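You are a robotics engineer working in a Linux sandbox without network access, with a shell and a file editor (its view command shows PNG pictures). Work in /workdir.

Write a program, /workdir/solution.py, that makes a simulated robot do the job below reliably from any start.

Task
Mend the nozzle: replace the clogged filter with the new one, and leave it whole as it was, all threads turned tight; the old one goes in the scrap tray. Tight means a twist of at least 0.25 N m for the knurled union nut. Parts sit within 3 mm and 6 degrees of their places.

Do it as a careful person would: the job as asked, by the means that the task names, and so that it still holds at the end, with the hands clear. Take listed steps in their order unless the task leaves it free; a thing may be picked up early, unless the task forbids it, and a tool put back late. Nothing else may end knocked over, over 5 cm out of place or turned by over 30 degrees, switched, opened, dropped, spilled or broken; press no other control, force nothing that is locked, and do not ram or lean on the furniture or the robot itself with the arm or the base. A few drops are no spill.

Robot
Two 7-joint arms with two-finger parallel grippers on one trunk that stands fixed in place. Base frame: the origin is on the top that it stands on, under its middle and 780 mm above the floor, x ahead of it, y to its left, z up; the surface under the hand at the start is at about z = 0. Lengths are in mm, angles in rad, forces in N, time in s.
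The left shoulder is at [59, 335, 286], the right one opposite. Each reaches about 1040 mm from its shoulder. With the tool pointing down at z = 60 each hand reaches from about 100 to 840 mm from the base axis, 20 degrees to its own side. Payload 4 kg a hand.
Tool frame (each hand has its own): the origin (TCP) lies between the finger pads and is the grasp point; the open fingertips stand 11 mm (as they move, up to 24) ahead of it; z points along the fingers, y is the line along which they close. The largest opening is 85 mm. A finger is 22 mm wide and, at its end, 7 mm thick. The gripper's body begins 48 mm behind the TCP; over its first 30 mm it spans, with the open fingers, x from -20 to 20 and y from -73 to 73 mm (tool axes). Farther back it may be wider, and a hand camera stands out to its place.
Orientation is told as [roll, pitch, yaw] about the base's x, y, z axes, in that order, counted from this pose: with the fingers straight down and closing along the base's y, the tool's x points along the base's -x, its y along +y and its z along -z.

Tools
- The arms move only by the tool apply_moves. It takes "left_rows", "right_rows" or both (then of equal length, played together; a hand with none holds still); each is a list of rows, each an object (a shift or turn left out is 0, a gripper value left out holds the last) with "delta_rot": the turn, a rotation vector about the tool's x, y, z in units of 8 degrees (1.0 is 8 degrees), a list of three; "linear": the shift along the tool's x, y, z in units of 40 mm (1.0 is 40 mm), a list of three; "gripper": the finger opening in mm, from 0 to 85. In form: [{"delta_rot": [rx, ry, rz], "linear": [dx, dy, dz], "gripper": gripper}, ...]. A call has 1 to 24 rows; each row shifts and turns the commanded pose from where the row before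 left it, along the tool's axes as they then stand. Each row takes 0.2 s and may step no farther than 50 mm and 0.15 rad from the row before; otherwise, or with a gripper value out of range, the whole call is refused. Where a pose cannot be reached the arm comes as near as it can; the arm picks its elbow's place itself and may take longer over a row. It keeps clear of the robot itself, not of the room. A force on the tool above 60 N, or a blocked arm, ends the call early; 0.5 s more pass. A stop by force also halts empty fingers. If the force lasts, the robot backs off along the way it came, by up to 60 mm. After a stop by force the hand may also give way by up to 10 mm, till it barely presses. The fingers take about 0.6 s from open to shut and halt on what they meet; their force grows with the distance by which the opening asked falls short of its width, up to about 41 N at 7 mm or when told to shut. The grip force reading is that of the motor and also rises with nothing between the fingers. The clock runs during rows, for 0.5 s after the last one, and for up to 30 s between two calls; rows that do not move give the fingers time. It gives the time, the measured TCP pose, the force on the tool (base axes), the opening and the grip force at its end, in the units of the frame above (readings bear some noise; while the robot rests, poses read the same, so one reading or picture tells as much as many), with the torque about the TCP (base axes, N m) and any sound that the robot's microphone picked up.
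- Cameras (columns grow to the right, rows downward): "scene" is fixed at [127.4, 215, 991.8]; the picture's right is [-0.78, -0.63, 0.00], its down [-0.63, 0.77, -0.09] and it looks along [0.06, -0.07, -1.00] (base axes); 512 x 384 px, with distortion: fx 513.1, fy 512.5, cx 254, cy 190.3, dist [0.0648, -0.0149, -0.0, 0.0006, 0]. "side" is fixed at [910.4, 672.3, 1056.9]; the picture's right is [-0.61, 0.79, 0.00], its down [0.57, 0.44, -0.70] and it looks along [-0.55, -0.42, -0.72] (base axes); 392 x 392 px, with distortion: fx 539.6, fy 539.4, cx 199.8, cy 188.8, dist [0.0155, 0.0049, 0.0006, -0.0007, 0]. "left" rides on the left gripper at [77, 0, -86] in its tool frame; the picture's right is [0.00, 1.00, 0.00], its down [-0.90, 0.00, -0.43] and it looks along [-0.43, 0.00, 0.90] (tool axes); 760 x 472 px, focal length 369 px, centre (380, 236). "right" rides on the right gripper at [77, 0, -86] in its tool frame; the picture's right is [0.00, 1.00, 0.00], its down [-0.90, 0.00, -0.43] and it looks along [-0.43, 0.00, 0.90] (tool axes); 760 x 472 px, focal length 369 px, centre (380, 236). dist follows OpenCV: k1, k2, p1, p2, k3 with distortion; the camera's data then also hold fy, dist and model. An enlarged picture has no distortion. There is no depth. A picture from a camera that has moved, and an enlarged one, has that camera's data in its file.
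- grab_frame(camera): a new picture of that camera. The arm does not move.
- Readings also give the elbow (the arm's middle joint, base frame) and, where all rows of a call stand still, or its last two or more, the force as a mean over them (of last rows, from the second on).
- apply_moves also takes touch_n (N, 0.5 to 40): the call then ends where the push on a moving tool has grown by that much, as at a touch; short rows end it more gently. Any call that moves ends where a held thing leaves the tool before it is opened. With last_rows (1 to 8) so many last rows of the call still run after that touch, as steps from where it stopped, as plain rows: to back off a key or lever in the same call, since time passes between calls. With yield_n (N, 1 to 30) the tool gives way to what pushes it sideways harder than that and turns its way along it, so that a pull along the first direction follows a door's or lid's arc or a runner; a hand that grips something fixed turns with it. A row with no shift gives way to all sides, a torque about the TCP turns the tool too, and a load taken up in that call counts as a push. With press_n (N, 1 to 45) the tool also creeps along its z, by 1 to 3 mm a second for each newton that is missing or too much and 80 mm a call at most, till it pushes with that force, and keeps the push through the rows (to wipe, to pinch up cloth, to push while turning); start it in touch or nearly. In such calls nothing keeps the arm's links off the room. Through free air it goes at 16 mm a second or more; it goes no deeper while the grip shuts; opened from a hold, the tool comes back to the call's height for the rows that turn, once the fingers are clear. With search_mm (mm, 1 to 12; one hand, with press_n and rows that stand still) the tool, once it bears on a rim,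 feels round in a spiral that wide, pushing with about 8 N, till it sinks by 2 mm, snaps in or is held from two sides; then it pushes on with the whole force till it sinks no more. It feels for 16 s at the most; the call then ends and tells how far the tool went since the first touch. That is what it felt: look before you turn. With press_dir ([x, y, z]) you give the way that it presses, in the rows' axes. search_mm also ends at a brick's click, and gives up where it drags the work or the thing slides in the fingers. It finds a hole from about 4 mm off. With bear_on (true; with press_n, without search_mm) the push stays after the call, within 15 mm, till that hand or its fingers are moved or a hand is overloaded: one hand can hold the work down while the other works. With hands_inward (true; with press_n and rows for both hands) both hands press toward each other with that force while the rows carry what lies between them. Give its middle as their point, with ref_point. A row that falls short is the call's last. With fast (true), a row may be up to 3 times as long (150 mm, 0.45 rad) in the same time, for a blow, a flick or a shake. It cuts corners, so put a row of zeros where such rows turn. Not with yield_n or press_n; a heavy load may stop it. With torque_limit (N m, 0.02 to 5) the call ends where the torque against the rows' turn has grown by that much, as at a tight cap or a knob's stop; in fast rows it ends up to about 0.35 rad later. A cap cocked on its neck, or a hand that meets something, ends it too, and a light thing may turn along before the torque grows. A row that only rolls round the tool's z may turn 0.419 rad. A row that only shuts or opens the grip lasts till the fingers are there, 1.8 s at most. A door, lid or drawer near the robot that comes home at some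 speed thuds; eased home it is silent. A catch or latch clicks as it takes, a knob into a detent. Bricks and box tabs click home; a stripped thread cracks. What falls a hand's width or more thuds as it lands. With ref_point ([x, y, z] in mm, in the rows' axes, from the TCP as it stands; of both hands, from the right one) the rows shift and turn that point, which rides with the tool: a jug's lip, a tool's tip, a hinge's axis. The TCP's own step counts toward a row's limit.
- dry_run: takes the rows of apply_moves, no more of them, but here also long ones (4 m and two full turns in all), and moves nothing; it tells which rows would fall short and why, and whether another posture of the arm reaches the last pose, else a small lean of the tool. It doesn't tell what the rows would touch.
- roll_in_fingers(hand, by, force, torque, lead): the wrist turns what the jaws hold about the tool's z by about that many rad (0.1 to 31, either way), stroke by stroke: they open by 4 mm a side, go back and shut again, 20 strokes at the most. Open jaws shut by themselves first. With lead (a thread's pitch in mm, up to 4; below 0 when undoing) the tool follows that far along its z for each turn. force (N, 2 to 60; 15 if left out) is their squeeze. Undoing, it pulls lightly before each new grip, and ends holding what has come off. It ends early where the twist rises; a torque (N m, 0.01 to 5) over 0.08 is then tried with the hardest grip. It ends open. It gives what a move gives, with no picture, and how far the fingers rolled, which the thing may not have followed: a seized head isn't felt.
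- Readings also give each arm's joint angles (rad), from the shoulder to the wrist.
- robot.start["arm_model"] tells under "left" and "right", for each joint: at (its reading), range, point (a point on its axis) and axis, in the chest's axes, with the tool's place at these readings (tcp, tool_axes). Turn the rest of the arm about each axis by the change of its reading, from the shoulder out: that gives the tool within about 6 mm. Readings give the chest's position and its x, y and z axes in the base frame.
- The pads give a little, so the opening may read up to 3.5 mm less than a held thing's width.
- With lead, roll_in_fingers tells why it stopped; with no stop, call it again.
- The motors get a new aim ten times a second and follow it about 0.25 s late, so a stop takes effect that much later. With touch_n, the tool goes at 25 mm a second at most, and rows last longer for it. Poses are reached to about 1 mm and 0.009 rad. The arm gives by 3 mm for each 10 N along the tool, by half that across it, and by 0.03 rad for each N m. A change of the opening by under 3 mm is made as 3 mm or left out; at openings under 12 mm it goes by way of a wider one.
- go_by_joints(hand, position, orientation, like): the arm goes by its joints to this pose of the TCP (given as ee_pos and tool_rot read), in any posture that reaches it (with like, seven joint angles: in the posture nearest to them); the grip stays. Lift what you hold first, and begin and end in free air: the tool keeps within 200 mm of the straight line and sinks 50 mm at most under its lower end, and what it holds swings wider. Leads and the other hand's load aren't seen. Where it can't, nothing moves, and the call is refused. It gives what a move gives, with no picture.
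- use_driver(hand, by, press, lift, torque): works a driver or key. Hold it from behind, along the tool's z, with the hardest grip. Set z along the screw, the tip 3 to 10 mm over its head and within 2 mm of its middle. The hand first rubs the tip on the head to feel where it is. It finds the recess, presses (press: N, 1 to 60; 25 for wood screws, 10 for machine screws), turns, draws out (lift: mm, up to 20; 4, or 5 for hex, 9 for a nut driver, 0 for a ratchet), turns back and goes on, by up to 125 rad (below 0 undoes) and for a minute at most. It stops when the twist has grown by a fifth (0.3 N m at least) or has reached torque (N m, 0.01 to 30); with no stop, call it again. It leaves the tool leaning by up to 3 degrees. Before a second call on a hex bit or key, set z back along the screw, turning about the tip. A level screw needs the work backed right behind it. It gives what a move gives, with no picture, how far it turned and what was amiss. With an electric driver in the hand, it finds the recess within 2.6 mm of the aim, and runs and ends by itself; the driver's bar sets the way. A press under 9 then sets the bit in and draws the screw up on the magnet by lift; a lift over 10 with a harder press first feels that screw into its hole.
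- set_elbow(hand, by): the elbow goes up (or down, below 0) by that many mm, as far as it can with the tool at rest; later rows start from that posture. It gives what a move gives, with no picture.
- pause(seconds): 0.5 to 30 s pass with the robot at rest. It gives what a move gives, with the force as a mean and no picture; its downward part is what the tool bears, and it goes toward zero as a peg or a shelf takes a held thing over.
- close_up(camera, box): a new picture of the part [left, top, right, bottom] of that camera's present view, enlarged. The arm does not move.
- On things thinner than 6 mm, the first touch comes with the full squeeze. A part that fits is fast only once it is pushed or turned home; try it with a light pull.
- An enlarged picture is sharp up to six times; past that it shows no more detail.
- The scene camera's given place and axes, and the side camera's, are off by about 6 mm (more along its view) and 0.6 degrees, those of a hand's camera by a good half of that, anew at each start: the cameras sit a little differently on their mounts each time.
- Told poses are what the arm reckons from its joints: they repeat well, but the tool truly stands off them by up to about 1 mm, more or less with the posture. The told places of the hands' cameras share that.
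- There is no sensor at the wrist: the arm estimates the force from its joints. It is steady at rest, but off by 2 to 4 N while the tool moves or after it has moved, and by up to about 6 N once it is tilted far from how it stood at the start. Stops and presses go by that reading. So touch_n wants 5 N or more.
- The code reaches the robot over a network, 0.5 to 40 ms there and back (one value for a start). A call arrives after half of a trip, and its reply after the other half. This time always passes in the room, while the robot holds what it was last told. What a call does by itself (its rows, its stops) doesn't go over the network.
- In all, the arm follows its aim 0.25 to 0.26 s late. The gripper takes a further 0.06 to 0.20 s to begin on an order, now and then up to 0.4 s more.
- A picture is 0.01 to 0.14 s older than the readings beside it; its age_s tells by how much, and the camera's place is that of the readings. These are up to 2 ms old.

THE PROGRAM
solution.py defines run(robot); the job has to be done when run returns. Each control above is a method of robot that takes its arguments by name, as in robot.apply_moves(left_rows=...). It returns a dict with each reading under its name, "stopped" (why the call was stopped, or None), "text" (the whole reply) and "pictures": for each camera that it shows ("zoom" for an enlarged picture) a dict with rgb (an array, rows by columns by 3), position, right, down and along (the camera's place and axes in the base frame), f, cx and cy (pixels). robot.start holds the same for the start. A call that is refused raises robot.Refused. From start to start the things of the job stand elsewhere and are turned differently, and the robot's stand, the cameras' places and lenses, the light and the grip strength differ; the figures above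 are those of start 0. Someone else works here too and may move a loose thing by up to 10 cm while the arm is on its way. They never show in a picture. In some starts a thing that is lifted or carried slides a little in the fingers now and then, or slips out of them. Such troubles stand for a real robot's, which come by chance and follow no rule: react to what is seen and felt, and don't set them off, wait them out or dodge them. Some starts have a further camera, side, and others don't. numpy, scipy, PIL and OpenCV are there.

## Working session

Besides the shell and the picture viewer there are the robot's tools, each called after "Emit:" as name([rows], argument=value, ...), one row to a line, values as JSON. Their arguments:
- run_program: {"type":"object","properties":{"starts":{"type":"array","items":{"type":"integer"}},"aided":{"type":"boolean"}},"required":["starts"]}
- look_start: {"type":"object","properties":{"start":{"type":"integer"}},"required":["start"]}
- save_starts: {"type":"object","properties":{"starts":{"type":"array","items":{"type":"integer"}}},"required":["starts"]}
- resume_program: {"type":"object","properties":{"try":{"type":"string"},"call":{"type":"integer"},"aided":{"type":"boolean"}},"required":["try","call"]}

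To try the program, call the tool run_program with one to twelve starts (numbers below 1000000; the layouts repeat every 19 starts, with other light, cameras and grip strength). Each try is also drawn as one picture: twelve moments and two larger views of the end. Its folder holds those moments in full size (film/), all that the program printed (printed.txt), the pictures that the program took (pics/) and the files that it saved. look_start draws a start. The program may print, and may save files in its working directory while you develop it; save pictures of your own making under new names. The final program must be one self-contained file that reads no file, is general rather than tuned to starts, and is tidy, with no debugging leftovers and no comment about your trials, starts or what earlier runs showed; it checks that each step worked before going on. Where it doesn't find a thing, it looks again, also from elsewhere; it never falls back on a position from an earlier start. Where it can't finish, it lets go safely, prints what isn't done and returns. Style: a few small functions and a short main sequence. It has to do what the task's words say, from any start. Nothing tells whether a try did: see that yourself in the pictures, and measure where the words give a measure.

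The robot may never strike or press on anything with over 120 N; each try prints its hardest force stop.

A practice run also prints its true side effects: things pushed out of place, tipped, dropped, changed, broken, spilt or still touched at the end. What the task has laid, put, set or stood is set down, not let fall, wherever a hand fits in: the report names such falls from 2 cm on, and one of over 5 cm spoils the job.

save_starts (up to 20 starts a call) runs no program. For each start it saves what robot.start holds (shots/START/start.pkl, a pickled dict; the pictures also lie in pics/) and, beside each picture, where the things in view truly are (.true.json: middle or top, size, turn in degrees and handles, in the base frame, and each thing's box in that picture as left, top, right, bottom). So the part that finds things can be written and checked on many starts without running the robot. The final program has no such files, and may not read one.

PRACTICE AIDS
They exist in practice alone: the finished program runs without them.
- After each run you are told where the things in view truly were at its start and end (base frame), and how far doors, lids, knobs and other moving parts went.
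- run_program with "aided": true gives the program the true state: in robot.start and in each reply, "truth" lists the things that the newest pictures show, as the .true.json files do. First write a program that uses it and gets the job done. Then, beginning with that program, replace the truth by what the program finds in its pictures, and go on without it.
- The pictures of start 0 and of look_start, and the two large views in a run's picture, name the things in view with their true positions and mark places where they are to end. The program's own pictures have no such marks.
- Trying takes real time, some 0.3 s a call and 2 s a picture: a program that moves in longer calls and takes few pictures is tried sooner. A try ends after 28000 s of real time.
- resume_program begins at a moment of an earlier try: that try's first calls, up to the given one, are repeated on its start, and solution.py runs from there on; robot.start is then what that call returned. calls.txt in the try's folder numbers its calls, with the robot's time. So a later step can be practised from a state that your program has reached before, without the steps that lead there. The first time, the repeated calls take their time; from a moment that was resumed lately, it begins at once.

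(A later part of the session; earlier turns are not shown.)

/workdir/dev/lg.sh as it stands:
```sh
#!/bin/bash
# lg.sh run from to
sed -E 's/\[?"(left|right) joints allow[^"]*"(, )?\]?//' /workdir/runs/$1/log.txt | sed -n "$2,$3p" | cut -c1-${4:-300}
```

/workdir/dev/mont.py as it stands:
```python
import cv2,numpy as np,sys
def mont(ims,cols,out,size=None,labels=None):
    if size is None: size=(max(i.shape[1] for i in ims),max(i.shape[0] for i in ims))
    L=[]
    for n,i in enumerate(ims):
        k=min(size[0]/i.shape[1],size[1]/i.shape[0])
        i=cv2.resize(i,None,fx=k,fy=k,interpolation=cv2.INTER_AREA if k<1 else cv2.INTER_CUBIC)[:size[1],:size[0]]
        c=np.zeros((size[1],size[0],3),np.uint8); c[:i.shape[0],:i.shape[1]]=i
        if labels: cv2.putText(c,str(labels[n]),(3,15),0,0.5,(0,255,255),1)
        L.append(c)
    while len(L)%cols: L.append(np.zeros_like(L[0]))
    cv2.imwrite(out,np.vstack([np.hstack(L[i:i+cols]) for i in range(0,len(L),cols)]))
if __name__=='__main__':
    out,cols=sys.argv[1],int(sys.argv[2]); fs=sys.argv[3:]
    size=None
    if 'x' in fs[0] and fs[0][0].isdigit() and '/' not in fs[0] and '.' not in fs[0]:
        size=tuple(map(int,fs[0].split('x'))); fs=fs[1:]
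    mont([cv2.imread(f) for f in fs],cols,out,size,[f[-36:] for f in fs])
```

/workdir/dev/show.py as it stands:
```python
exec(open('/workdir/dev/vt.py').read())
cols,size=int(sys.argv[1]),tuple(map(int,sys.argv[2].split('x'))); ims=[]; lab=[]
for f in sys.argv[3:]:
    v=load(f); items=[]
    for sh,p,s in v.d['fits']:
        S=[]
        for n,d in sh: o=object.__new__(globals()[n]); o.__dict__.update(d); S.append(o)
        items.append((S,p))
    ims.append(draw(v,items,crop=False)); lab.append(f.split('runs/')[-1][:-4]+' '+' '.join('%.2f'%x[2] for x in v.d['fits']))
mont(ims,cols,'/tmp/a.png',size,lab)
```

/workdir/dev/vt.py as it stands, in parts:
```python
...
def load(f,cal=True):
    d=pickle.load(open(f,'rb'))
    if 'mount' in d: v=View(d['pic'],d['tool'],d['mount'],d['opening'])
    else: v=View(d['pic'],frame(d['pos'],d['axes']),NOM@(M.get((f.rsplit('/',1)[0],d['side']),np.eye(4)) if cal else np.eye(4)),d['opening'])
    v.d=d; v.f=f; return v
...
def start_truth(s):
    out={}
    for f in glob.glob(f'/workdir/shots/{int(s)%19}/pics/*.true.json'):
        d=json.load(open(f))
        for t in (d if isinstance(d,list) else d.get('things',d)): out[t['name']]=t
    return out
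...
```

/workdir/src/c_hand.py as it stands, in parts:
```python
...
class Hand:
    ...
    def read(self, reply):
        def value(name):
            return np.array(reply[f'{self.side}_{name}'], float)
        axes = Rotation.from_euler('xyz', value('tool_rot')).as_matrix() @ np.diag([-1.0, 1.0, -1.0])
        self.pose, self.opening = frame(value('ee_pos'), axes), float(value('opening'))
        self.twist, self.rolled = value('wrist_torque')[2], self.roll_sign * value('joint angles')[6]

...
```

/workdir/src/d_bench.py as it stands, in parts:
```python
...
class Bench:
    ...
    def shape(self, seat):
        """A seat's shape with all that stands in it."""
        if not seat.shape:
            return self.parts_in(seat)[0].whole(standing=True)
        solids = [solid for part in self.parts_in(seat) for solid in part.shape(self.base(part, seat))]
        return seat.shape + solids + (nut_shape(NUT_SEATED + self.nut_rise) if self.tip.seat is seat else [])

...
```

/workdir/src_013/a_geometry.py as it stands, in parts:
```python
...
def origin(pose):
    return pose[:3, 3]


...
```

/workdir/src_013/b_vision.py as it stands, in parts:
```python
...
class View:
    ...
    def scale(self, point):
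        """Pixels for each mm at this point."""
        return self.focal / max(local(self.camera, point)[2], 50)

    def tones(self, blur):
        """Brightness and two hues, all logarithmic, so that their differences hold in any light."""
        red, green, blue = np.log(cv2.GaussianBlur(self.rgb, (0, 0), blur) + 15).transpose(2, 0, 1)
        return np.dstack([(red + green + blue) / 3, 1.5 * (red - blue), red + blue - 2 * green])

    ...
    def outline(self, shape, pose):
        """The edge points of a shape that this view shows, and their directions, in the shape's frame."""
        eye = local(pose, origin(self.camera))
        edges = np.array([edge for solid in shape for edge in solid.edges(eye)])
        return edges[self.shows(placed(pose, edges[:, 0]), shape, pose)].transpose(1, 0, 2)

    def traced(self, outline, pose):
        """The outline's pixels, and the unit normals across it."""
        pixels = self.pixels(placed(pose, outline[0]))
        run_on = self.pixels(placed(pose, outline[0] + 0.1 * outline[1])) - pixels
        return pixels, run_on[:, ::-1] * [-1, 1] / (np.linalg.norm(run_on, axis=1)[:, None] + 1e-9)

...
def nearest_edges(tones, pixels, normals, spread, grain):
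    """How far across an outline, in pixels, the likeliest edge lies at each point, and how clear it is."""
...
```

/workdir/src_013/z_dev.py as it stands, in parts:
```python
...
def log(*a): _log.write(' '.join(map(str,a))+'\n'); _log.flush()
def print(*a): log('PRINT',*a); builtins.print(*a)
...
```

Emit:
run_program(starts=[32,33,35,36,37,38], aided=true)

```text
start 32: the program ran to its end; ended at 227 s after 170 calls; force stops 0; side effects: none; picture: runs/015_start32/film.png
truly, at the start (base frame, mm): nozzle holder middle [319.0, 304.0, 32.0], turned -145.0 degrees; new filter middle [263.0, 479.0, 27.0], turned -99.0 degrees; nozzle tip middle [319.0, 304.0, 93.0], turned -145.0 degrees; knurled union nut middle [319.0, 304.0, 65.0], turned -145.0 degrees; scrap tray top [374.0, 480.0, 4.0], turned -93.0 degrees; second near bristle tips middle [464.0, 62.0, 147.0], slid to -0.0 (shut 0.0, open 28.0); near nipper jaw middle [507.0, 68.0, 171.0], turned to 7.0 degrees (shut 0.0, open 7.0); far nipper jaw middle [517.0, 68.0, 171.0], turned to 7.0 degrees (shut 0.0, open 7.0); first near bristle tips middle [464.0, 94.0, 147.0], slid to -0.0 (shut 0.0, open 28.0); second near bristle tuft middle [464.0, 62.0, 115.0], turned to -0.0 degrees (shut 0.0, open 50.0); first left bristle tips middle [483.0, 119.0, 148.0], slid to -0.0 (shut 0.0, open 28.0); first near bristle tuft middle [464.0, 94.0, 115.0], turned to 0.0 degrees (shut 0.0, open 50.0); second left bristle tips middle [517.0, 115.0, 148.0], slid to -0.0 (shut 0.0, open 28.0); second far bristle tips middle [552.0, 69.0, 148.0], slid to -0.0 (shut 0.0, open 28.0); first left bristle tuft middle [483.0, 119.0, 116.0], turned to 0.0 degrees (shut 0.0, open 50.0); first far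 bristle tips middle [546.0, 100.0, 148.0], slid to -0.0 (shut 0.0, open 28.0)
truly, at the end (base frame, mm): nozzle holder middle [319.0, 304.0, 32.0], turned -145.0 degrees; new filter middle [263.0, 479.0, 27.0], turned -99.0 degrees; nozzle tip middle [318.0, 176.0, 29.0], turned -133.0 degrees; knurled union nut middle [317.0, 176.0, 11.0], turned 73.0 degrees; clogged filter middle [319.0, 396.0, 8.0], turned -145.0 degrees; scrap tray top [362.0, 473.0, 4.0], turned -95.0 degrees; pressure knob middle [350.0, -530.0, 112.0], turned to 200.0 degrees (shut 0.0, open 280.0); air hose middle [439.0, -233.0, 82.0]; good bin middle [360.0, 610.0, 30.0], turned -88.0 degrees; terminal block middle [474.0, -314.0, 7.0], turned -72.0 degrees; terminal block middle [456.0, -294.0, 7.0], turned -82.0 degrees; filter stand middle [263.0, 479.0, 7.0], turned -99.0 degrees; air hose middle [537.0, -262.0, 34.0]; reject bin middle [360.0, 740.0, 30.0], turned -90.0 degrees; orange tray middle [362.0, 473.0, 14.0], turned -95.0 degrees; air valve middle [350.0, -653.0, 100.0], turned to 90.0 degrees (shut 0.0, open 90.0)
truly, parts that move: second near bristle tips slides from 0 (shut) to 28 (open) mm: -0 at the start, -0 to -0 on the way, -0 at the end; near nipper jaw turns from 0 (shut) to 7 (open) degrees: 7 at the start, 7 to 7 on the way, 7 at the end; far nipper jaw turns from 0 (shut) to 7 (open) degrees: 7 at the start, 7 to 7 on the way, 7 at the end; first near bristle tips slides from 0 (shut) to 28 (open) mm: -0 at the start, -0 to -0 on the way, -0 at the end; second near bristle tuft turns from 0 (shut) to 50 (open) degrees: -0 at the start, -0 to -0 on the way, -0 at the end; first left bristle tips slides from 0 (shut) to 28 (open) mm: -0 at the start, -0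 to -0 on the way, -0 at the end; first near bristle tuft turns from 0 (shut) to 50 (open) degrees: 0 at the start, 0 to 0 on the way, 0 at the end; second left bristle tips slides from 0 (shut) to 28 (open) mm: -0 at the start, -0 to -0 on the way, -0 at the end
The clogged filter slipped out of the fingers; trying again.
The clogged filter was not in the nozzle holder; trying again.
The fingers did not get hold of the clogged filter; trying again.
The fingers did not get hold of the clogged filter; trying again.
The fingers did not get hold of the clogged filter; trying again.
The fingers did not get hold of the clogged filter; trying again.
The fingers did not get hold of the clogged filter; trying again.
The fingers did not get hold of the clogged filter; trying again.
Stopped: it went wrong too often. Not done: put the clogged filter in the scrap tray; put in the new filter; put the tip back; tighten the union nut.

start 33: the program ran to its end; ended at 389 s after 287 calls; force stops 0; side effects: none; picture: runs/015_start33/film.png
truly, at the start (base frame, mm): nozzle holder middle [188.0, 295.0, 32.0], turned -114.0 degrees; new filter middle [229.0, 422.0, 27.0], turned -86.0 degrees; nozzle tip middle [188.0, 295.0, 93.0], turned -114.0 degrees; knurled union nut middle [188.0, 295.0, 65.0], turned -114.0 degrees; scrap tray top [334.0, 368.0, 4.0], turned 76.0 degrees; first near bristle tips middle [464.0, 44.0, 147.0], slid to -0.0 (shut 0.0, open 28.0); second near bristle tips middle [464.0, 12.0, 147.0], slid to -0.0 (shut 0.0, open 28.0); near nipper jaw middle [507.0, 18.0, 171.0], turned to 7.0 degrees (shut 0.0, open 7.0); first left bristle tips middle [483.0, 69.0, 148.0], slid to -0.0 (shut 0.0, open 28.0); far nipper jaw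 middle [517.0, 18.0, 171.0], turned to 7.0 degrees (shut 0.0, open 7.0); first near bristle tuft middle [464.0, 44.0, 115.0], turned to 0.0 degrees (shut 0.0, open 50.0); second left bristle tips middle [517.0, 65.0, 148.0], slid to -0.0 (shut 0.0, open 28.0); second near bristle tuft middle [464.0, 12.0, 115.0], turned to -0.0 degrees (shut 0.0, open 50.0); first left bristle tuft middle [483.0, 69.0, 116.0], turned to 0.0 degrees (shut 0.0, open 50.0); first far bristle tips middle [546.0, 50.0, 148.0], slid to -0.0 (shut 0.0, open 28.0); second left bristle tuft middle [517.0, 65.0, 116.0], turned to 0.0 degrees (shut 0.0, open 50.0)
truly, at the end (base frame, mm): nozzle holder middle [188.0, 295.0, 32.0], turned -114.0 degrees; new filter middle [230.0, 412.0, 22.0], turned -29.0 degrees; nozzle tip middle [280.0, 224.0, 29.0], turned -100.0 degrees; knurled union nut middle [280.0, 224.0, 11.0], turned 108.0 degrees; clogged filter middle [335.0, 368.0, 27.0], turned -138.0 degrees; scrap tray top [334.0, 368.0, 4.0], turned 76.0 degrees; air hose middle [439.0, -283.0, 82.0]; pressure knob middle [350.0, -580.0, 112.0], turned to 200.0 degrees (shut 0.0, open 280.0); good bin middle [359.0, 560.0, 30.0], turned -88.0 degrees; finished component middle [401.0, -257.0, 27.0], turned -90.0 degrees; terminal block middle [456.0, -344.0, 7.0], turned -82.0 degrees; finished component middle [444.0, -257.0, 27.0], turned -91.0 degrees; terminal block middle [474.0, -364.0, 7.0], turned -72.0 degrees; reject bin middle [360.0, 690.0, 30.0], turned -90.0 degrees; air hose middle [537.0, -312.0, 34.0]; finished component middle [401.0, -224.0, 27.0], turned -91.0 degrees
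truly, parts that move: first near bristle tips slides from 0 (shut) to 28 (open) mm: -0 at the start, -0 to -0 on the way, -0 at the end; second near bristle tips slides from 0 (shut) to 28 (open) mm: -0 at the start, -0 to -0 on the way, -0 at the end; near nipper jaw turns from 0 (shut) to 7 (open) degrees: 7 at the start, 7 to 7 on the way, 7 at the end; first left bristle tips slides from 0 (shut) to 28 (open) mm: -0 at the start, -0 to -0 on the way, -0 at the end; far nipper jaw turns from 0 (shut) to 7 (open) degrees: 7 at the start, 7 to 7 on the way, 7 at the end; first near bristle tuft turns from 0 (shut) to 50 (open) degrees: 0 at the start, 0 to 0 on the way, 0 at the end; second left bristle tips slides from 0 (shut) to 28 (open) mm: -0 at the start, -0 to -0 on the way, -0 at the end; second near bristle tuft turns from 0 (shut) to 50 (open) degrees: -0 at the start, -0 to -0 on the way, -0 at the end
The clogged filter slipped out of the fingers; trying again.
The clogged filter was not in the nozzle holder; trying again.
The new filter slipped out of the fingers; trying again.
The new filter was not in the filter stand; trying again.
The nozzle holder was not where it had been; trying again.
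The nozzle holder was not where it had been; trying again.
The nozzle holder was not where it had been; trying again.
The nozzle holder was not where it had been; trying again.
The nozzle holder was not where it had been; trying again.
The nozzle holder was not where it had been; trying again.
Stopped: it went wrong too often. Not done: put in the new filter; put the tip back; tighten the union nut.

start 35: the program ran to its end; ended at 370 s after 226 calls; force stops 0; side effects: none; picture: runs/015_start35/film.png
truly, at the start (base frame, mm): nozzle holder middle [311.0, 33.0, 32.0], turned -76.0 degrees; new filter middle [202.0, 180.0, 27.0], turned -88.0 degrees; nozzle tip middle [311.0, 33.0, 93.0], turned -76.0 degrees; knurled union nut middle [311.0, 33.0, 65.0], turned -76.0 degrees; scrap tray top [293.0, 177.0, 4.0], turned -89.0 degrees; first far bristle tips middle [496.0, -200.0, 148.0], slid to -0.0 (shut 0.0, open 28.0); second left bristle tips middle [467.0, -185.0, 148.0], slid to -0.0 (shut 0.0, open 28.0); first left bristle tips middle [433.0, -181.0, 148.0], slid to -0.0 (shut 0.0, open 28.0); far nipper jaw middle [467.0, -232.0, 171.0], turned to 7.0 degrees (shut 0.0, open 7.0); second far bristle tips middle [502.0, -231.0, 148.0], slid to -0.0 (shut 0.0, open 28.0); near nipper jaw middle [457.0, -232.0, 171.0], turned to 7.0 degrees (shut 0.0, open 7.0); second left bristle tuft middle [467.0, -185.0, 116.0], turned to 0.0 degrees (shut 0.0, open 50.0); first far bristle tuft middle [496.0, -200.0, 115.0], turned to -0.0 degrees (shut 0.0, open 50.0); first left bristle tuft middle [433.0, -181.0, 116.0], turned to 0.0 degrees (shut 0.0, open 50.0); first near bristle tips middle [414.0, -206.0, 147.0], slid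 to -0.0 (shut 0.0, open 28.0); second far bristle tuft middle [502.0, -231.0, 115.0], turned to -0.0 degrees (shut 0.0, open 50.0)
truly, at the end (base frame, mm): nozzle holder middle [311.0, 33.0, 32.0], turned -77.0 degrees; new filter middle [235.0, 84.0, 8.0], turned -47.0 degrees; nozzle tip middle [311.0, 33.0, 93.0], turned -106.0 degrees; knurled union nut middle [311.0, 33.0, 65.0], turned 75.0 degrees; clogged filter middle [299.0, 180.0, 12.0], turned 120.0 degrees; scrap tray top [292.0, 178.0, 4.0], turned -89.0 degrees; near nipper jaw middle [457.0, -232.0, 171.0], turned to 7.0 degrees (shut 0.0, open 7.0); far nipper jaw middle [467.0, -232.0, 171.0], turned to 7.0 degrees (shut 0.0, open 7.0); second near bristle tips middle [414.0, -238.0, 147.0], slid to -0.0 (shut 0.0, open 28.0); first near bristle tips middle [414.0, -206.0, 147.0], slid to -0.0 (shut 0.0, open 28.0); second near bristle tuft middle [414.0, -238.0, 115.0], turned to -0.0 degrees (shut 0.0, open 50.0); second far bristle tips middle [502.0, -231.0, 148.0], slid to -0.0 (shut 0.0, open 28.0); first left bristle tips middle [433.0, -181.0, 148.0], slid to -0.0 (shut 0.0, open 28.0); first near bristle tuft middle [414.0, -206.0, 115.0], turned to 0.0 degrees (shut 0.0, open 50.0); first far bristle tips middle [496.0, -200.0, 148.0], slid to -0.0 (shut 0.0, open 28.0); second left bristle tips middle [467.0, -185.0, 148.0], slid to -0.0 (shut 0.0, open 28.0)
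truly, parts that move: first far bristle tips slides from 0 (shut) to 28 (open) mm: -0 at the start, -0 to -0 on the way, -0 at the end; second left bristle tips slides from 0 (shut) to 28 (open) mm: -0 at the start, -0 to -0 on the way, -0 at the end; first left bristle tips slides from 0 (shut) to 28 (open) mm: -0 at the start, -0 to -0 on the way, -0 at the end; far nipper jaw turns from 0 (shut) to 7 (open) degrees: 7 at the start, 7 to 7 on the way, 7 at the end; second far bristle tips slides from 0 (shut) to 28 (open) mm: -0 at the start, -0 to -0 on the way, -0 at the end; near nipper jaw turns from 0 (shut) to 7 (open) degrees: 7 at the start, 7 to 7 on the way, 7 at the end; second left bristle tuft turns from 0 (shut) to 50 (open) degrees: 0 at the start, 0 to 0 on the way, 0 at the end; first far bristle tuft turns from 0 (shut) to 50 (open) degrees: -0 at the start, -0 to -0 on the way, -0 at the end
The clogged filter slipped out of the fingers; trying again.
The clogged filter was not in the nozzle holder; trying again.
The new filter slipped out of the fingers; trying again.
The nozzle is mended.

start 36: the program ran to its end; ended at 305 s after 209 calls; force stops 0; side effects: none; picture: runs/015_start36/film.png
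truly, at the start (base frame, mm): nozzle holder middle [240.0, 375.0, 32.0], turned -59.0 degrees; new filter middle [213.0, 514.0, 27.0], turned -119.0 degrees; nozzle tip middle [240.0, 375.0, 93.0], turned -59.0 degrees; knurled union nut middle [240.0, 375.0, 65.0], turned -59.0 degrees; scrap tray top [331.0, 530.0, 4.0], turned 104.0 degrees; second near bristle tips middle [464.0, 112.0, 147.0], slid to -0.0 (shut 0.0, open 28.0); near nipper jaw middle [507.0, 118.0, 171.0], turned to 7.0 degrees (shut 0.0, open 7.0); first near bristle tips middle [464.0, 144.0, 147.0], slid to -0.0 (shut 0.0, open 28.0); far nipper jaw middle [517.0, 118.0, 171.0], turned to 7.0 degrees (shut 0.0, open 7.0); second near bristle tuft middle [464.0, 112.0, 115.0], turned to -0.0 degrees (shut 0.0, open 50.0); first left bristle tips middle [483.0, 169.0, 148.0], slid to -0.0 (shut 0.0, open 28.0); first near bristle tuft middle [464.0, 144.0, 115.0], turned to 0.0 degrees (shut 0.0, open 50.0); second left bristle tips middle [517.0, 165.0, 148.0], slid to -0.0 (shut 0.0, open 28.0); second far bristle tips middle [552.0, 119.0, 148.0], slid to -0.0 (shut 0.0, open 28.0); first left bristle tuft middle [483.0, 169.0, 116.0], turned to 0.0 degrees (shut 0.0, open 50.0); first far bristle tips middle [546.0, 150.0, 148.0], slid to -0.0 (shut 0.0, open 28.0)
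truly, at the end (base frame, mm): nozzle holder middle [240.0, 375.0, 32.0], turned -58.0 degrees; new filter middle [140.0, 671.0, 8.0], turned 0.0 degrees; nozzle tip middle [315.0, 249.0, 29.0], turned -89.0 degrees; knurled union nut middle [315.0, 248.0, 11.0], turned 111.0 degrees; clogged filter middle [330.0, 530.0, 27.0], turned -52.0 degrees; scrap tray top [331.0, 530.0, 4.0], turned 104.0 degrees; pressure knob middle [350.0, -480.0, 112.0], turned to 200.0 degrees (shut 0.0, open 280.0); air hose middle [439.0, -183.0, 82.0]; air valve middle [350.0, -603.0, 100.0], turned to 90.0 degrees (shut 0.0, open 90.0); good bin middle [370.0, 663.0, 30.0], turned -89.0 degrees; orange tray middle [331.0, 530.0, 14.0], turned 104.0 degrees; filter stand middle [213.0, 513.0, 7.0], turned -119.0 degrees; terminal block middle [474.0, -264.0, 7.0], turned -72.0 degrees; terminal block middle [456.0, -244.0, 7.0], turned -82.0 degrees; air hose middle [537.0, -212.0, 34.0]; reject bin middle [360.0, 790.0, 30.0], turned -90.0 degrees
truly, parts that move: second near bristle tips slides from 0 (shut) to 28 (open) mm: -0 at the start, -0 to -0 on the way, -0 at the end; near nipper jaw turns from 0 (shut) to 7 (open) degrees: 7 at the start, 7 to 7 on the way, 7 at the end; first near bristle tips slides from 0 (shut) to 28 (open) mm: -0 at the start, -0 to -0 on the way, -0 at the end; far nipper jaw turns from 0 (shut) to 7 (open) degrees: 7 at the start, 7 to 7 on the way, 7 at the end; second near bristle tuft turns from 0 (shut) to 50 (open) degrees: -0 at the start, -0 to -0 on the way, -0 at the end; first left bristle tips slides from 0 (shut) to 28 (open) mm: -0 at the start, -0 to -0 on the way, -0 at the end; first near bristle tuft turns from 0 (shut) to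 50 (open) degrees: 0 at the start, 0 to 0 on the way, 0 at the end; second left bristle tips slides from 0 (shut) to 28 (open) mm: -0 at the start, -0 to -0 on the way, -0 at the end
The clogged filter slipped out of the fingers; trying again.
The new filter slipped out of the fingers; trying again.
The new filter was not in the filter stand; trying again.
The new filter slipped out of the fingers; trying again.
The new filter was not where it had been; trying again.
The new filter slipped out of the fingers; trying again.
Stopped: no hand can bring the new filter to the nozzle holder. Not done: put in the new filter; put the tip back; tighten the union nut.

start 37: the program ran to its end; ended at 209 s after 150 calls; force stops 0; side effects: none; picture: runs/015_start37/film.png
truly, at the start (base frame, mm): nozzle holder middle [183.0, 210.0, 32.0], turned -123.0 degrees; new filter middle [198.0, 342.0, 27.0], turned -118.0 degrees; nozzle tip middle [183.0, 210.0, 93.0], turned -123.0 degrees; knurled union nut middle [183.0, 210.0, 65.0], turned -123.0 degrees; scrap tray top [300.0, 367.0, 4.0], turned -87.0 degrees; near nipper jaw middle [457.0, -32.0, 171.0], turned to 7.0 degrees (shut 0.0, open 7.0); first near bristle tips middle [414.0, -6.0, 147.0], slid to -0.0 (shut 0.0, open 28.0); far nipper jaw middle [467.0, -32.0, 171.0], turned to 7.0 degrees (shut 0.0, open 7.0); first left bristle tips middle [433.0, 19.0, 148.0], slid to -0.0 (shut 0.0, open 28.0); second near bristle tips middle [414.0, -38.0, 147.0], slid to -0.0 (shut 0.0, open 28.0); second left bristle tips middle [467.0, 15.0, 148.0], slid to -0.0 (shut 0.0, open 28.0); first far bristle tips middle [496.0, 0.0, 148.0], slid to -0.0 (shut 0.0, open 28.0); first near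 bristle tuft middle [414.0, -6.0, 115.0], turned to 0.0 degrees (shut 0.0, open 50.0); first left bristle tuft middle [433.0, 19.0, 116.0], turned to 0.0 degrees (shut 0.0, open 50.0); second near bristle tuft middle [414.0, -38.0, 115.0], turned to -0.0 degrees (shut 0.0, open 50.0); second far bristle tips middle [502.0, -31.0, 148.0], slid to -0.0 (shut 0.0, open 28.0)
truly, at the end (base frame, mm): nozzle holder middle [183.0, 210.0, 32.0], turned -123.0 degrees; new filter middle [156.0, 370.0, 8.0], turned -122.0 degrees; nozzle tip middle [267.0, 127.0, 29.0], turned -122.0 degrees; knurled union nut middle [268.0, 127.0, 11.0], turned 79.0 degrees; clogged filter middle [300.0, 370.0, 27.0], turned -129.0 degrees; scrap tray top [300.0, 367.0, 4.0], turned -87.0 degrees; air hose middle [389.0, -333.0, 82.0]; air hose middle [487.0, -362.0, 34.0]; finished component middle [394.0, -307.0, 27.0], turned -91.0 degrees; finished component middle [351.0, -307.0, 27.0], turned -90.0 degrees; reject bin middle [310.0, 640.0, 30.0], turned -90.0 degrees; terminal block middle [406.0, -394.0, 7.0], turned -82.0 degrees; terminal block middle [424.0, -414.0, 7.0], turned -72.0 degrees; finished component middle [351.0, -274.0, 27.0], turned -91.0 degrees; good bin middle [310.0, 510.0, 30.0], turned -88.0 degrees; finished component middle [448.0, -342.0, 3.0], turned -88.0 degrees
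truly, parts that move: near nipper jaw turns from 0 (shut) to 7 (open) degrees: 7 at the start, 7 to 7 on the way, 7 at the end; first near bristle tips slides from 0 (shut) to 28 (open) mm: -0 at the start, -0 to -0 on the way, -0 at the end; far nipper jaw turns from 0 (shut) to 7 (open) degrees: 7 at the start, 7 to 7 on the way, 7 at the end; first left bristle tips slides from 0 (shut) to 28 (open) mm: -0 at the start, -0 to -0 on the way, -0 at the end; second near bristle tips slides from 0 (shut) to 28 (open) mm: -0 at the start, -0 to -0 on the way, -0 at the end; second left bristle tips slides from 0 (shut) to 28 (open) mm: -0 at the start, -0 to -0 on the way, -0 at the end; first far bristle tips slides from 0 (shut) to 28 (open) mm: -0 at the start, -0 to -0 on the way, -0 at the end; first near bristle tuft turns from 0 (shut) to 50 (open) degrees: 0 at the start, 0 to 0 on the way, 0 at the end
The clogged filter slipped out of the fingers; trying again.
The clogged filter was not in the nozzle holder; trying again.
The new filter slipped out of the fingers; trying again.
The new filter was not in the filter stand; trying again.
Stopped: no hand can bring the new filter to the nozzle holder. Not done: put in the new filter; put the tip back; tighten the union nut.

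start 38: the program ran to its end; ended at 210 s after 150 calls; force stops 0; side effects: none; picture: runs/015_start38/film.png
truly, at the start (base frame, mm): nozzle holder middle [198.0, 192.0, 32.0], turned -137.0 degrees; new filter middle [218.0, 335.0, 27.0], turned -78.0 degrees; nozzle tip middle [198.0, 192.0, 93.0], turned -137.0 degrees; knurled union nut middle [198.0, 192.0, 65.0], turned -137.0 degrees; scrap tray top [355.0, 282.0, 4.0], turned -149.0 degrees; first left bristle tips middle [483.0, -31.0, 148.0], slid to -0.0 (shut 0.0, open 28.0); first near bristle tips middle [464.0, -56.0, 147.0], slid to -0.0 (shut 0.0, open 28.0); second left bristle tips middle [517.0, -35.0, 148.0], slid to -0.0 (shut 0.0, open 28.0); first left bristle tuft middle [483.0, -31.0, 116.0], turned to 0.0 degrees (shut 0.0, open 50.0); second near bristle tips middle [464.0, -88.0, 147.0], slid to -0.0 (shut 0.0, open 28.0); first near bristle tuft middle [464.0, -56.0, 115.0], turned to 0.0 degrees (shut 0.0, open 50.0); near nipper jaw middle [507.0, -82.0, 171.0], turned to 7.0 degrees (shut 0.0, open 7.0); far nipper jaw middle [517.0, -82.0, 171.0], turned to 7.0 degrees (shut 0.0, open 7.0); second left bristle tuft middle [517.0, -35.0, 116.0], turned to 0.0 degrees (shut 0.0, open 50.0); second near bristle tuft middle [464.0, -88.0, 115.0], turned to -0.0 degrees (shut 0.0, open 50.0); first far bristle tips middle [546.0, -50.0, 148.0], slid to -0.0 (shut 0.0, open 28.0)
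truly, at the end (base frame, mm): nozzle holder middle [198.0, 192.0, 32.0], turned -137.0 degrees; new filter middle [265.0, 430.0, 8.0], turned -137.0 degrees; nozzle tip middle [257.0, 93.0, 29.0], turned -137.0 degrees; knurled union nut middle [256.0, 93.0, 11.0], turned 60.0 degrees; clogged filter middle [360.0, 278.0, 12.0], turned -135.0 degrees; scrap tray top [355.0, 282.0, 4.0], turned -149.0 degrees; air hose middle [439.0, -383.0, 82.0]; finished component middle [401.0, -357.0, 27.0], turned -90.0 degrees; finished component middle [444.0, -357.0, 27.0], turned -91.0 degrees; finished component middle [401.0, -324.0, 27.0], turned -91.0 degrees; finished component middle [358.0, -291.0, 27.0], turned -88.0 degrees; finished component middle [444.0, -291.0, 27.0], turned -88.0 degrees; reject bin middle [360.0, 590.0, 30.0], turned -90.0 degrees; upper front blister tray middle [336.0, -291.0, 26.0], turned -90.0 degrees; finished component middle [401.0, -258.0, 27.0], turned -89.0 degrees; air hose middle [537.0, -412.0, 34.0]
truly, parts that move: first left bristle tips slides from 0 (shut) to 28 (open) mm: -0 at the start, -0 to -0 on the way, -0 at the end; first near bristle tips slides from 0 (shut) to 28 (open) mm: -0 at the start, -0 to -0 on the way, -0 at the end; second left bristle tips slides from 0 (shut) to 28 (open) mm: -0 at the start, -0 to -0 on the way, -0 at the end; first left bristle tuft turns from 0 (shut) to 50 (open) degrees: 0 at the start, 0 to 0 on the way, 0 at the end; second near bristle tips slides from 0 (shut) to 28 (open) mm: -0 at the start, -0 to -0 on the way, -0 at the end; first near bristle tuft turns from 0 (shut) to 50 (open) degrees: 0 at the start, 0 to 0 on the way, 0 at the end; near nipper jaw turns from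 0 (shut) to 7 (open) degrees: 7 at the start, 7 to 7 on the way, 7 at the end; far nipper jaw turns from 0 (shut) to 7 (open) degrees: 7 at the start, 7 to 7 on the way, 7 at the end
The clogged filter slipped out of the fingers; trying again.
The clogged filter was not in the nozzle holder; trying again.
The new filter slipped out of the fingers; trying again.
The new filter was not in the filter stand; trying again.
Stopped: no hand can bring the new filter to the nozzle holder. Not done: put in the new filter; put the tip back; tighten the union nut.
```

```bash
cd /workdir && d(){ n=$(grep -n "^DROP $2" runs/015_start$1/log.txt | cut -d: -f1); echo "== $1"; dev/lg.sh 015_start$1 $n 9999 $4| grep -vE "fit_fallen|find_fallen.pkl|>> (calib|check_h)" | head -$3; }; d 35 new 13 170; d 32 clog 28 200 | tail -12;  d 33 new 42 200 | tail -25; d 36 new 45 200 | tail -28
```

```text
== 35
DROP new filter 93.47265899330729
  t247.2 r p[257.8 105.4 139.4] h1.05 l0.002 o40.8 F[0.0, 0.6, -1.0] Tz-0.09 q3 -0.691 q7 -0.522 ['heard: thud'] new [235, 84, 8] y-47 t89
  t248.8 r p[257.7 105.4 139.3] h1.05 l0.002 o40.8 F[0.1, 0.7, -1.0] Tz-0.1 q3 -0.691 q7 -0.522  new [235, 84, 8] y-47 t90
  t249.8 r p[257.7 105.4 139.3] h1.05 l0.003 o0.0 F[0.1, 0.6, -1.1] Tz-0.1 q3 -0.691 q7 -0.522  
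  t251.2 r p[257.7 105.4 139.2] h1.05 l0.003 o70.4 F[0.0, 0.8, -1.0] Tz-0.09 q3 -0.691 q7 -0.522  
  t251.9 r p[257.7 105.  149.7] h1.05 l0.002 o70.4 F[-0.3, -0.3, -1.1] Tz-0.26 q3 -0.7 q7 -0.513  
PRINT The new filter slipped out of the fingers; trying again.
  PIC v37_sight.pkl
  FIT sight n10 share 0.84 at [310.74  32.32   0.43] yaw 104.5 tilt 0.1 moved [-0.05 -0.74  0.43]
  FIT shows_seated n1 share 0.46 at [310.75  32.25   0.44] yaw 104.5 tilt 0.1 moved [ 0.02 -0.06  0.01]
>> pick ['nozzle tip', 'nozzle holder'] 
  t254.6 r p[196.2  20.4  91.8] h0.78 l0.004 o70.4 F[-0.3, -0.9, -1.0] Tz0.04 q3 -0.579 q7 -0.88  
  PIC v38_sight.pkl
>> pick ['clogged filter', 'scrap tray'] 
  t179.4 l p[319.3 408.1  71.6] h2.15 l0.085 o69.9 F[-1.7, -1.2, -0.8] Tz0.13 q3 -0.426 q7 -2.051  
  PIC v21_sight.pkl
  FIT sight n1 share 0.84 at [337.42 381.07   7.53] yaw 122.8 tilt 89.3 moved [ 1.26 -0.5  -0.31]
  t180.7 l p[318.5 408.9  64.3] h2.16 l0.084 o36.0 F[-2.1, 0.0, -0.3] Tz0.15 q3 -0.389 q7 -2.073  
  t182.2 l p[318.8 409.8  51.7] h2.16 l0.084 o36.0 F[-1.4, -1.0, 1.5] Tz-0.1 q3 -0.337 q7 -2.086 ['stopped in row 1 (left hand): the force on the tool changed by as much as was asked; the commanded po
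  t183.1 l p[318.8 409.7  51.8] h2.16 l0.084 o36.0 F[-2.2, -1.7, 1.6] Tz-0.25 q3 -0.335 q7 -2.084 ['stopped in row 1 (left hand): the force on the tool changed by as much as was asked; the commanded p
  t183.8 l p[318.9 409.8  51.8] h2.16 l0.084 o36.0 F[-2.1, -1.7, 1.7] Tz-0.24 q3 -0.337 q7 -2.082  
  t184.8 l p[318.4 409.5  96.3] h2.16 l0.084 o36.0 F[-1.9, 0.6, -1.4] Tz-0.27 q3 -0.473 q7 -1.99  
PRINT The fingers did not get hold of the clogged filter; trying again.
>> pick ['clogged filter', 'scrap tray'] 
  t186.6 l p[317.7 408.3  69.9] h2.16 l0.094 o69.9 F[-2.3, 0.4, -1.3] Tz-0.03 q3 -0.422 q7 -2.049  
  t272.6 r p[ 395.8 -380.3  301.6] h0.21 l0.002 o85.2 F[-0.2, -1.5, -0.8] Tz-0.16 q3 1.607 q7 -0.052  
>> plan_strokes ['', ''] 
<< plan_strokes left (np.float64(0.5235987755982988), np.float64(-1.5171043858242654), np.float64(0.9828956141757346)) rise 7.59
  MARGIN -12
  t277.8 l p[185.8 290.2 131.1] h-1.52 l0.527 o85.2 F[-0.1, 0.2, 0.9] Tz0.08 q3 -0.641 q7 -0.005  
  PIC v29_sight.pkl
  FIT sight n9 share 0.80 at [189.87 296.76  -0.13] yaw 66.1 tilt 0.5 moved [ 0.3   1.64 -0.13]
  t282.1 l p[193.8 295.7 131.2] h-0.27 l0.527 o85.2 F[1.2, 0.1, 1.8] Tz0.08 q3 -0.321 q7 -0.138  
  PIC v30_sight.pkl
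  FIT sight n9 share 0.80 at [187.81 296.96   0.36] yaw 66.1 tilt 0.5 moved [-0.07  0.2   0.36]
  t286.3 l p[188.9 301.6 130.7] h0.99 l0.527 o85.2 F[0.4, 0.6, 0.3] Tz0.12 q3 -0.009 q7 -0.262  
  PIC v31_sight.pkl
  FIT sight n9 share 0.77 at [187.05 295.52   0.53] yaw 66.1 tilt 0.4 moved [-0.76 -1.44  0.53]
  MOUNT [ 1.48  0.02 -0.3 ] holder [188.66 295.45   0.  ] res 0.49
  t288.7 l p[235.3 428.6  88. ] h1.06 l0.436 o70.5 F[0.9, 0.7, 0.5] Tz0.17 q3 -0.042 q7 -0.199  
  PIC v32_sight.pkl
  FIT sight n1 share 0.79 at [218.69 392.69  22.13] yaw 60.7 tilt 89.2 moved [ 0.13 -0.09 -0.93]
  t290.1 l p[237.8 428.3  79.5] h1.06 l0.436 o36.3 F[0.0, 0.1, 1.1] Tz0.26 q3 -0.044 q7 -0.199  
  t290.8 l p[238.9 428.4  79.7] h1.06 l0.435 o36.3 F[0.3, -0.2, 0.3] Tz0.12 q3 -0.044 q7 -0.201  
  t292.8 l p[238.6 428.5  41.7] h1.06 l0.437 o36.3 F[0.0, 1.2, 1.8] Tz0.06 q3 -0.049 q7 -0.173  
  t293.7 l p[238.5 428.5  41.7] h1.06 l0.439 o15.9 F[0.0, 1.2, 1.9] Tz0.06 q3 -0.049 q7 -0.173  new [229, 412, 22] y-28 t90
  t294.8 l p[238.  428.2  55.9] h1.06 l0.436 o15.9 F[0.5, -0.2, -0.8] Tz0.04 q3 -0.044 q7 -0.182  new [228, 412, 36] y-29 t90
>> place ['nozzle holder'] 
  t297.7 l p[238.5 428.1 138.8] h1.06 l0.436 o15.6 F[0.4, 0.8, -1.1] Tz0.06 q3 -0.026 q7 -0.23  new [229, 412, 118] y-32 t88
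  t303.0 l p[196.6 323.4 138.9] h-1.60 l1.083 o15.6 F[0.6, 3.6, -1.3] Tz0.21 q3 -0.838 q7 2.145  new [189, 306, 119] y112 t12
  t264.1 l p[227.9 541.9  86.7] h1.37 l0.434 o70.5 F[-0.8, 0.3, 0.4] Tz0.24 q3 0.396 q7 0.054  
  PIC v27_sight.pkl
  FIT sight n1 share 0.81 at [216.25 500.22  21.75] yaw 80.7 tilt 89.7 moved [-1.83  0.3  -1.16]
  t265.5 l p[224.5 539.1  79.2] h1.35 l0.435 o36.5 F[0.4, -0.1, 0.4] Tz0.13 q3 0.387 q7 0.075  
  t266.2 l p[226.3 540.7  79. ] h1.34 l0.435 o36.5 F[-0.4, -0.4, 0.4] Tz0.14 q3 0.386 q7 0.075  
  t266.9 l p[225.  540.1  78.8] h1.34 l0.434 o36.5 F[0.1, 0.2, 0.5] Tz0.13 q3 0.386 q7 0.079  
  t268.9 l p[225.1 539.3  41.7] h1.34 l0.436 o36.5 F[-0.9, 1.1, 0.8] Tz0.25 q3 0.353 q7 0.122  
  t270.1 l p[225.6 540.2  41.7] h1.34 l0.436 o16.0 F[-1.1, 0.4, 0.5] Tz0.22 q3 0.353 q7 0.122  
  t271.1 l p[225.1 539.7  55.4] h1.34 l0.436 o16.0 F[-0.3, 2.1, -1.2] Tz0.08 q3 0.365 q7 0.106  new [221, 522, 36] y-14 t90
>> place ['nozzle holder'] 
  t274.4 l p[225.7 540.9 138.8] h1.33 l0.441 o0.0 F[-0.7, 0.9, -1.3] Tz0.18 q3 0.421 q7 0.007 ['stopped in row 12 (left hand): the held thing left the tool; the commanded pose is now the measured one'
  t274.9 l p[225.6 540.7 138.6] h1.33 l0.441 o0.0 F[-0.7, 1.1, -1.3] Tz0.19 q3 0.421 q7 0.007 ['stopped in row 1 (left hand): the held thing left the tool; the commanded pose is now the measured one']
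  t276.2 l p[225.6 540.7 138.5] h1.33 l0.441 o69.9 F[-0.6, 1.1, -1.4] Tz0.17 q3 0.421 q7 0.007  new [123, 673, 8] y1 t90
  t277.0 l p[225.5 540.2 147.9] h1.34 l0.441 o69.9 F[0.1, 0.4, -1.5] Tz0.14 q3 0.426 q7 -0.005  new [122, 673, 8] y1 t90
PRINT The new filter slipped out of the fingers; trying again.
>> pick ['new filter', 'nozzle holder'] 
  t278.4 l p[224.7 538.1  85.8] h1.34 l0.354 o69.9 F[-0.5, 1.0, 0.9] Tz0.23 q3 0.391 q7 0.052  
  PIC v28_sight.pkl
  FIT sight n1 share 0.40 at [221.6  503.09  21.74] yaw -123.3 tilt 90.3 moved [-0.65  0.87 -0.01]
>> find_fallen ['new filter'] 
  t282.1 l p[401.2 412.3 337.1] h0.25 l0.101 o85.1 F[-1.8, 0.8, -0.1] Tz0.08 q3 0.07 q7 0.002  
  PIC v29_overlook.pkl
PRINT The new filter was not where it had been; trying again.
>> pick ['new filter', 'nozzle holder'] 
  t292.4 l p[126.  663.1  71.1] h-1.57 l0.171 o69.9 F[0.5, 0.6, -0.3] Tz0.06 q3 -0.014 q7 2.7  
  PIC v36_sight.pkl
  FIT sight n1 share 0.88 at [122.09 695.73   7.49] yaw -90.2 tilt 89.5 moved [-0.11 -0.52 -0.31]
  t293.8 l p[121.9 659.3  64.1] h-1.57 l0.173 o35.9 F[0.3, 0.5, -0.1] Tz0.09 q3 -0.007 q7 2.705  
```

```bash
cd /workdir && d(){ n=$(grep -n "^DROP $2" runs/015_start$1/log.txt | cut -d: -f1); echo "== $1"; dev/lg.sh 015_start$1 $n 9999 $4| grep -vE "fit_fallen|find_fallen.pkl|>> (calib|check_h)" | head -$3; }; d 33 new 55 170 | tail -13; d 36 new 56 250 | tail -11; python dev/show.py 3 500x330 runs/015_start35/v37*.pkl runs/015_start33/v33*.pkl runs/015_start32/v21*; grep -h "FIT shows_seated" runs/01[1235]*/log.txt | awk '{print $5}' | sort | uniq -c | awk '{printf "%s:%s ",$2,$1}'
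```

```text
  t304.1 l p[193.2 315.5 132.5] h-1.83 l1.142 o15.6 F[0.9, 3.3, 0.5] Tz0.35 q3 -0.885 q7 2.293  new [188, 296, 114] y106 t2
  t304.8 l p[193.2 315.5 132.7] h-1.83 l1.140 o15.6 F[0.9, 3.1, 0.6] Tz0.34 q3 -0.885 q7 2.292  
  PIC v33_sight.pkl
  FIT sight n9 share 0.43 at [192.79 304.68  -0.02] yaw 73.8 tilt 0.0 moved [ 0.13 -0.77 -0.02]
>> find ['nozzle holder'] 
  t310.3 l p[347.  255.6 332.8] h-0.27 l0.098 o15.6 F[-1.2, -0.3, 0.4] Tz0.01 q3 -1.173 q7 -0.159  new [336, 259, 307] y-136 t69
  PIC v34_overlook.pkl
  PIC v35_sight.pkl
  FIT sight n9 share 0.76 at [188.85 296.75  -0.57] yaw 66.1 tilt 0.2 moved [-1.15  0.75 -0.57]
PRINT The nozzle holder was not where it had been; trying again.
>> place ['nozzle holder'] 
  t312.1 l p[346.9 255.3 332.9] h-0.27 l0.098 o15.6 F[-0.7, -0.1, 0.3] Tz-0.12 q3 -1.173 q7 -0.155  
  t316.8 l p[193.  316.  132.9] h-1.83 l1.135 o15.6 F[1.2, 2.6, 0.8] Tz0.09 q3 -1.176 q7 1.909  new [188, 297, 114] y106 t2
  t295.9 l p[122.  659.2  24.9] h-1.58 l0.173 o35.9 F[-0.6, 0.0, 1.6] Tz0.26 q3 0.061 q7 2.679  
  t297.0 l p[121.7 659.4  25.9] h-1.58 l0.173 o16.0 F[-0.9, -0.4, 0.9] Tz0.23 q3 0.059 q7 2.679  new [122, 673, 8] y0 t90
  t298.1 l p[122.1 659.8  39.8] h-1.57 l0.173 o16.0 F[-0.2, 0.1, -1.2] Tz0.15 q3 0.035 q7 2.676  new [122, 674, 22] y0 t90
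>> place ['nozzle holder'] 
  t299.3 l p[122.3 659.4  69.1] h-1.58 l0.175 o0.0 F[-1.1, -0.3, -0.7] Tz0.05 q3 -0.026 q7 2.681 ['stopped in row 5 (left hand): the held thing left the tool; the commanded pose is now the measured one'] new [137, 671, 8] y0 t90
  t300.0 l p[122.3 659.6  69.2] h-1.57 l0.173 o0.0 F[-1.2, -0.7, -0.8] Tz0.06 q3 -0.028 q7 2.683  new [140, 671, 8] y0 t90
  t301.3 l p[122.3 659.6  69.2] h-1.58 l0.173 o70.9 F[-1.2, -0.6, -0.7] Tz0.03 q3 -0.028 q7 2.683  
  t302.1 l p[121.9 658.6  79.2] h-1.58 l0.173 o70.9 F[-0.7, -0.2, 0.0] Tz-0.01 q3 -0.052 q7 2.69  
PRINT The new filter slipped out of the fingers; trying again.
>> pick ['new filter', 'nozzle holder'] 
PRINT Stopped: no hand can bring the new filter to the nozzle holder. Not done: put in the new filter; put the tip back; tighten the union nut.
0.15:1 0.18:1 0.20:4 0.21:3 0.24:1 0.25:2 0.28:3 0.29:1 0.31:1 0.32:1 0.34:1 0.38:1 0.39:1 0.42:2 0.46:1 0.53:1 0.56:1 0.57:1 0.58:2 0.59:2 0.60:2 0.61:2 0.62:5 0.63:1 0.64:5 0.65:4 0.66:6 0.67:5 0.68:10 0.69:5 0.70:10 0.71:12 0.72:10 0.73:4 0.74:4 0.75:8 0.76:6 0.77:5 0.78:3 0.79:3 0.83:1 0.86:1 0.87:1 
```

View /tmp/a.png

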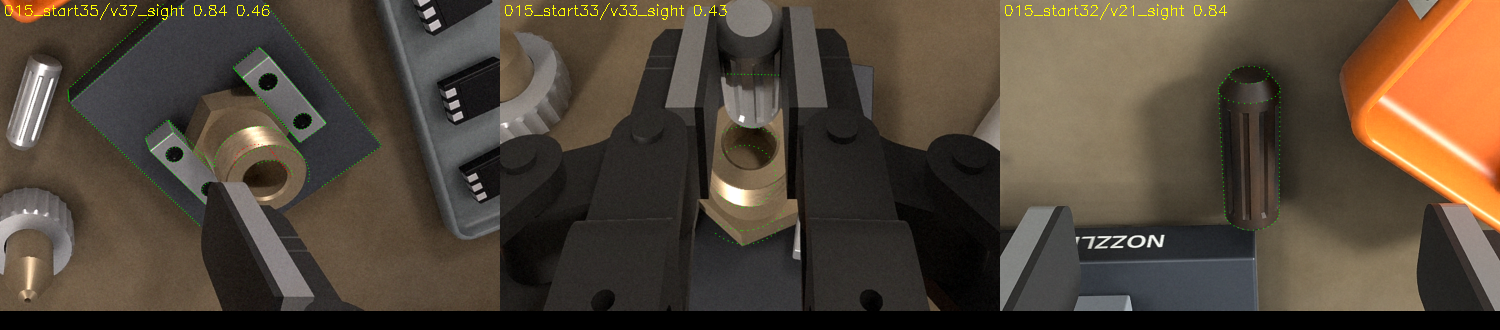

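```bash
cd /workdir && cat > /tmp/t.py <<'EOF'
exec(open('/workdir/dev/vt.py').read())
import re
def mk(sh):
    S=[]
    for n,d in sh: o=object.__new__(globals()[n]); o.__dict__.update(d); S.append(o)
    return S
R=[]
for lg in sorted(glob.glob('/workdir/runs/01[1235]*/log.txt')):
    pic=None;k=0
    for l in open(lg):
        if l.startswith('  PIC'): pic=l.split()[1];k=0
        if l.startswith('  FIT'):
            if 'shows_seated' in l:
                v=load(lg[:-7]+pic); sh,p,s=v.d['fits'][k]; S=mk(sh); o=v.outline(S,p); top=S[0].foot[2]+S[0].corners[-1][1]
                o=o[:,o[0,:,2]>top-20]; sc=v.scale(origin(p)); g=max(.8,.25*sc)
                c=nearest_edges(v.tones(g),*v.traced(o,p),max(.5*sc,.7),g)[1].mean() if o.shape[1] else 0
                R.append((round(c,2),round(s,2),o.shape[1],int(top),lg[14:-8]+'/'+pic[:3]))
            k+=1
R.sort()
for r in R[:42]: print(*r)
print(len(R),min(r[2] for r in R[42:]))
T=start_truth(38); 
EOF
python /tmp/t.py; for s in 37 38; do grep "fit_fallen" runs/015_start$s/log.txt | tail -42 | sort -k5 -r | head -2; done
```

```text
0 0.46 0 94 015_start35/v37
0.01 0.15 75 50 015_start37/v24
0.04 0.2 75 50 012_start5/v25
0.05 0.18 75 50 015_start38/v25
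0.05 0.2 75 50 012_start5/v22
0.05 0.2 75 50 012_start5/v24
0.05 0.2 75 50 012_start5/v26
0.05 0.21 75 50 012_start5/v23
0.05 0.21 75 50 012_start5/v27
0.05 0.21 75 50 012_start5/v28
0.14 0.28 75 94 015_start38/v14
0.15 0.25 75 94 015_start32/v14
0.15 0.28 75 94 012_start16/v14
0.16 0.24 78 50 015_start36/v19
0.19 0.25 75 94 012_start4/v14
0.2 0.31 75 94 012_start9/v15
0.22 0.32 75 94 015_start35/v14
0.24 0.29 75 50 012_start7/v22
0.25 0.38 75 50 015_start33/v24
0.26 0.34 79 94 012_start6/v17
0.26 0.42 78 94 015_start36/v14
0.27 0.28 75 94 015_start37/v14
0.31 0.39 75 94 015_start33/v14
0.33 0.42 77 94 012_start5/v17
0.45 0.58 75 94 012_start7/v14
0.57 0.53 105 121 015_start37/v10
0.57 0.56 105 121 013_start20/v27
0.61 0.57 107 121 011_start15/v10
0.62 0.58 105 121 012_start5/v10
0.63 0.59 106 121 013_start29/v10
0.65 0.61 106 121 013_start24/v10
0.65 0.71 107 57 011_start8/v14
0.66 0.59 105 121 013_start20/v10
0.66 0.6 104 121 013_start22/v10
0.66 0.61 104 121 013_start22/v12
0.66 0.62 106 121 012_start6/v10
0.66 0.63 107 121 012_start9/v11
0.67 0.62 111 121 013_start29/v24
0.67 0.71 107 57 011_start15/v13
0.68 0.6 106 121 013_start21/v27
0.68 0.62 104 121 013_start22/v26
0.68 0.62 105 121 013_start23/v10
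144 75
  FIT fit_fallen n1 share 0.85 at [176.   353.73  22.53] yaw 148.5 tilt 89.4 moved [-0.73 -1.79 -0.47]
  FIT fit_fallen n1 share 0.81 at [138.94 376.7   22.58] yaw 149.1 tilt 93.1 moved [ 0.21  0.47 -0.42]
  FIT fit_fallen n1 share 0.86 at [280.65 412.97   7.75] yaw -48.0 tilt 90.6 moved [ 1.32  1.03 -0.25]
  FIT fit_fallen n1 share 0.79 at [279.7  407.09  22.21] yaw 132.3 tilt 89.8 moved [ 0.03  0.64 -0.79]
```

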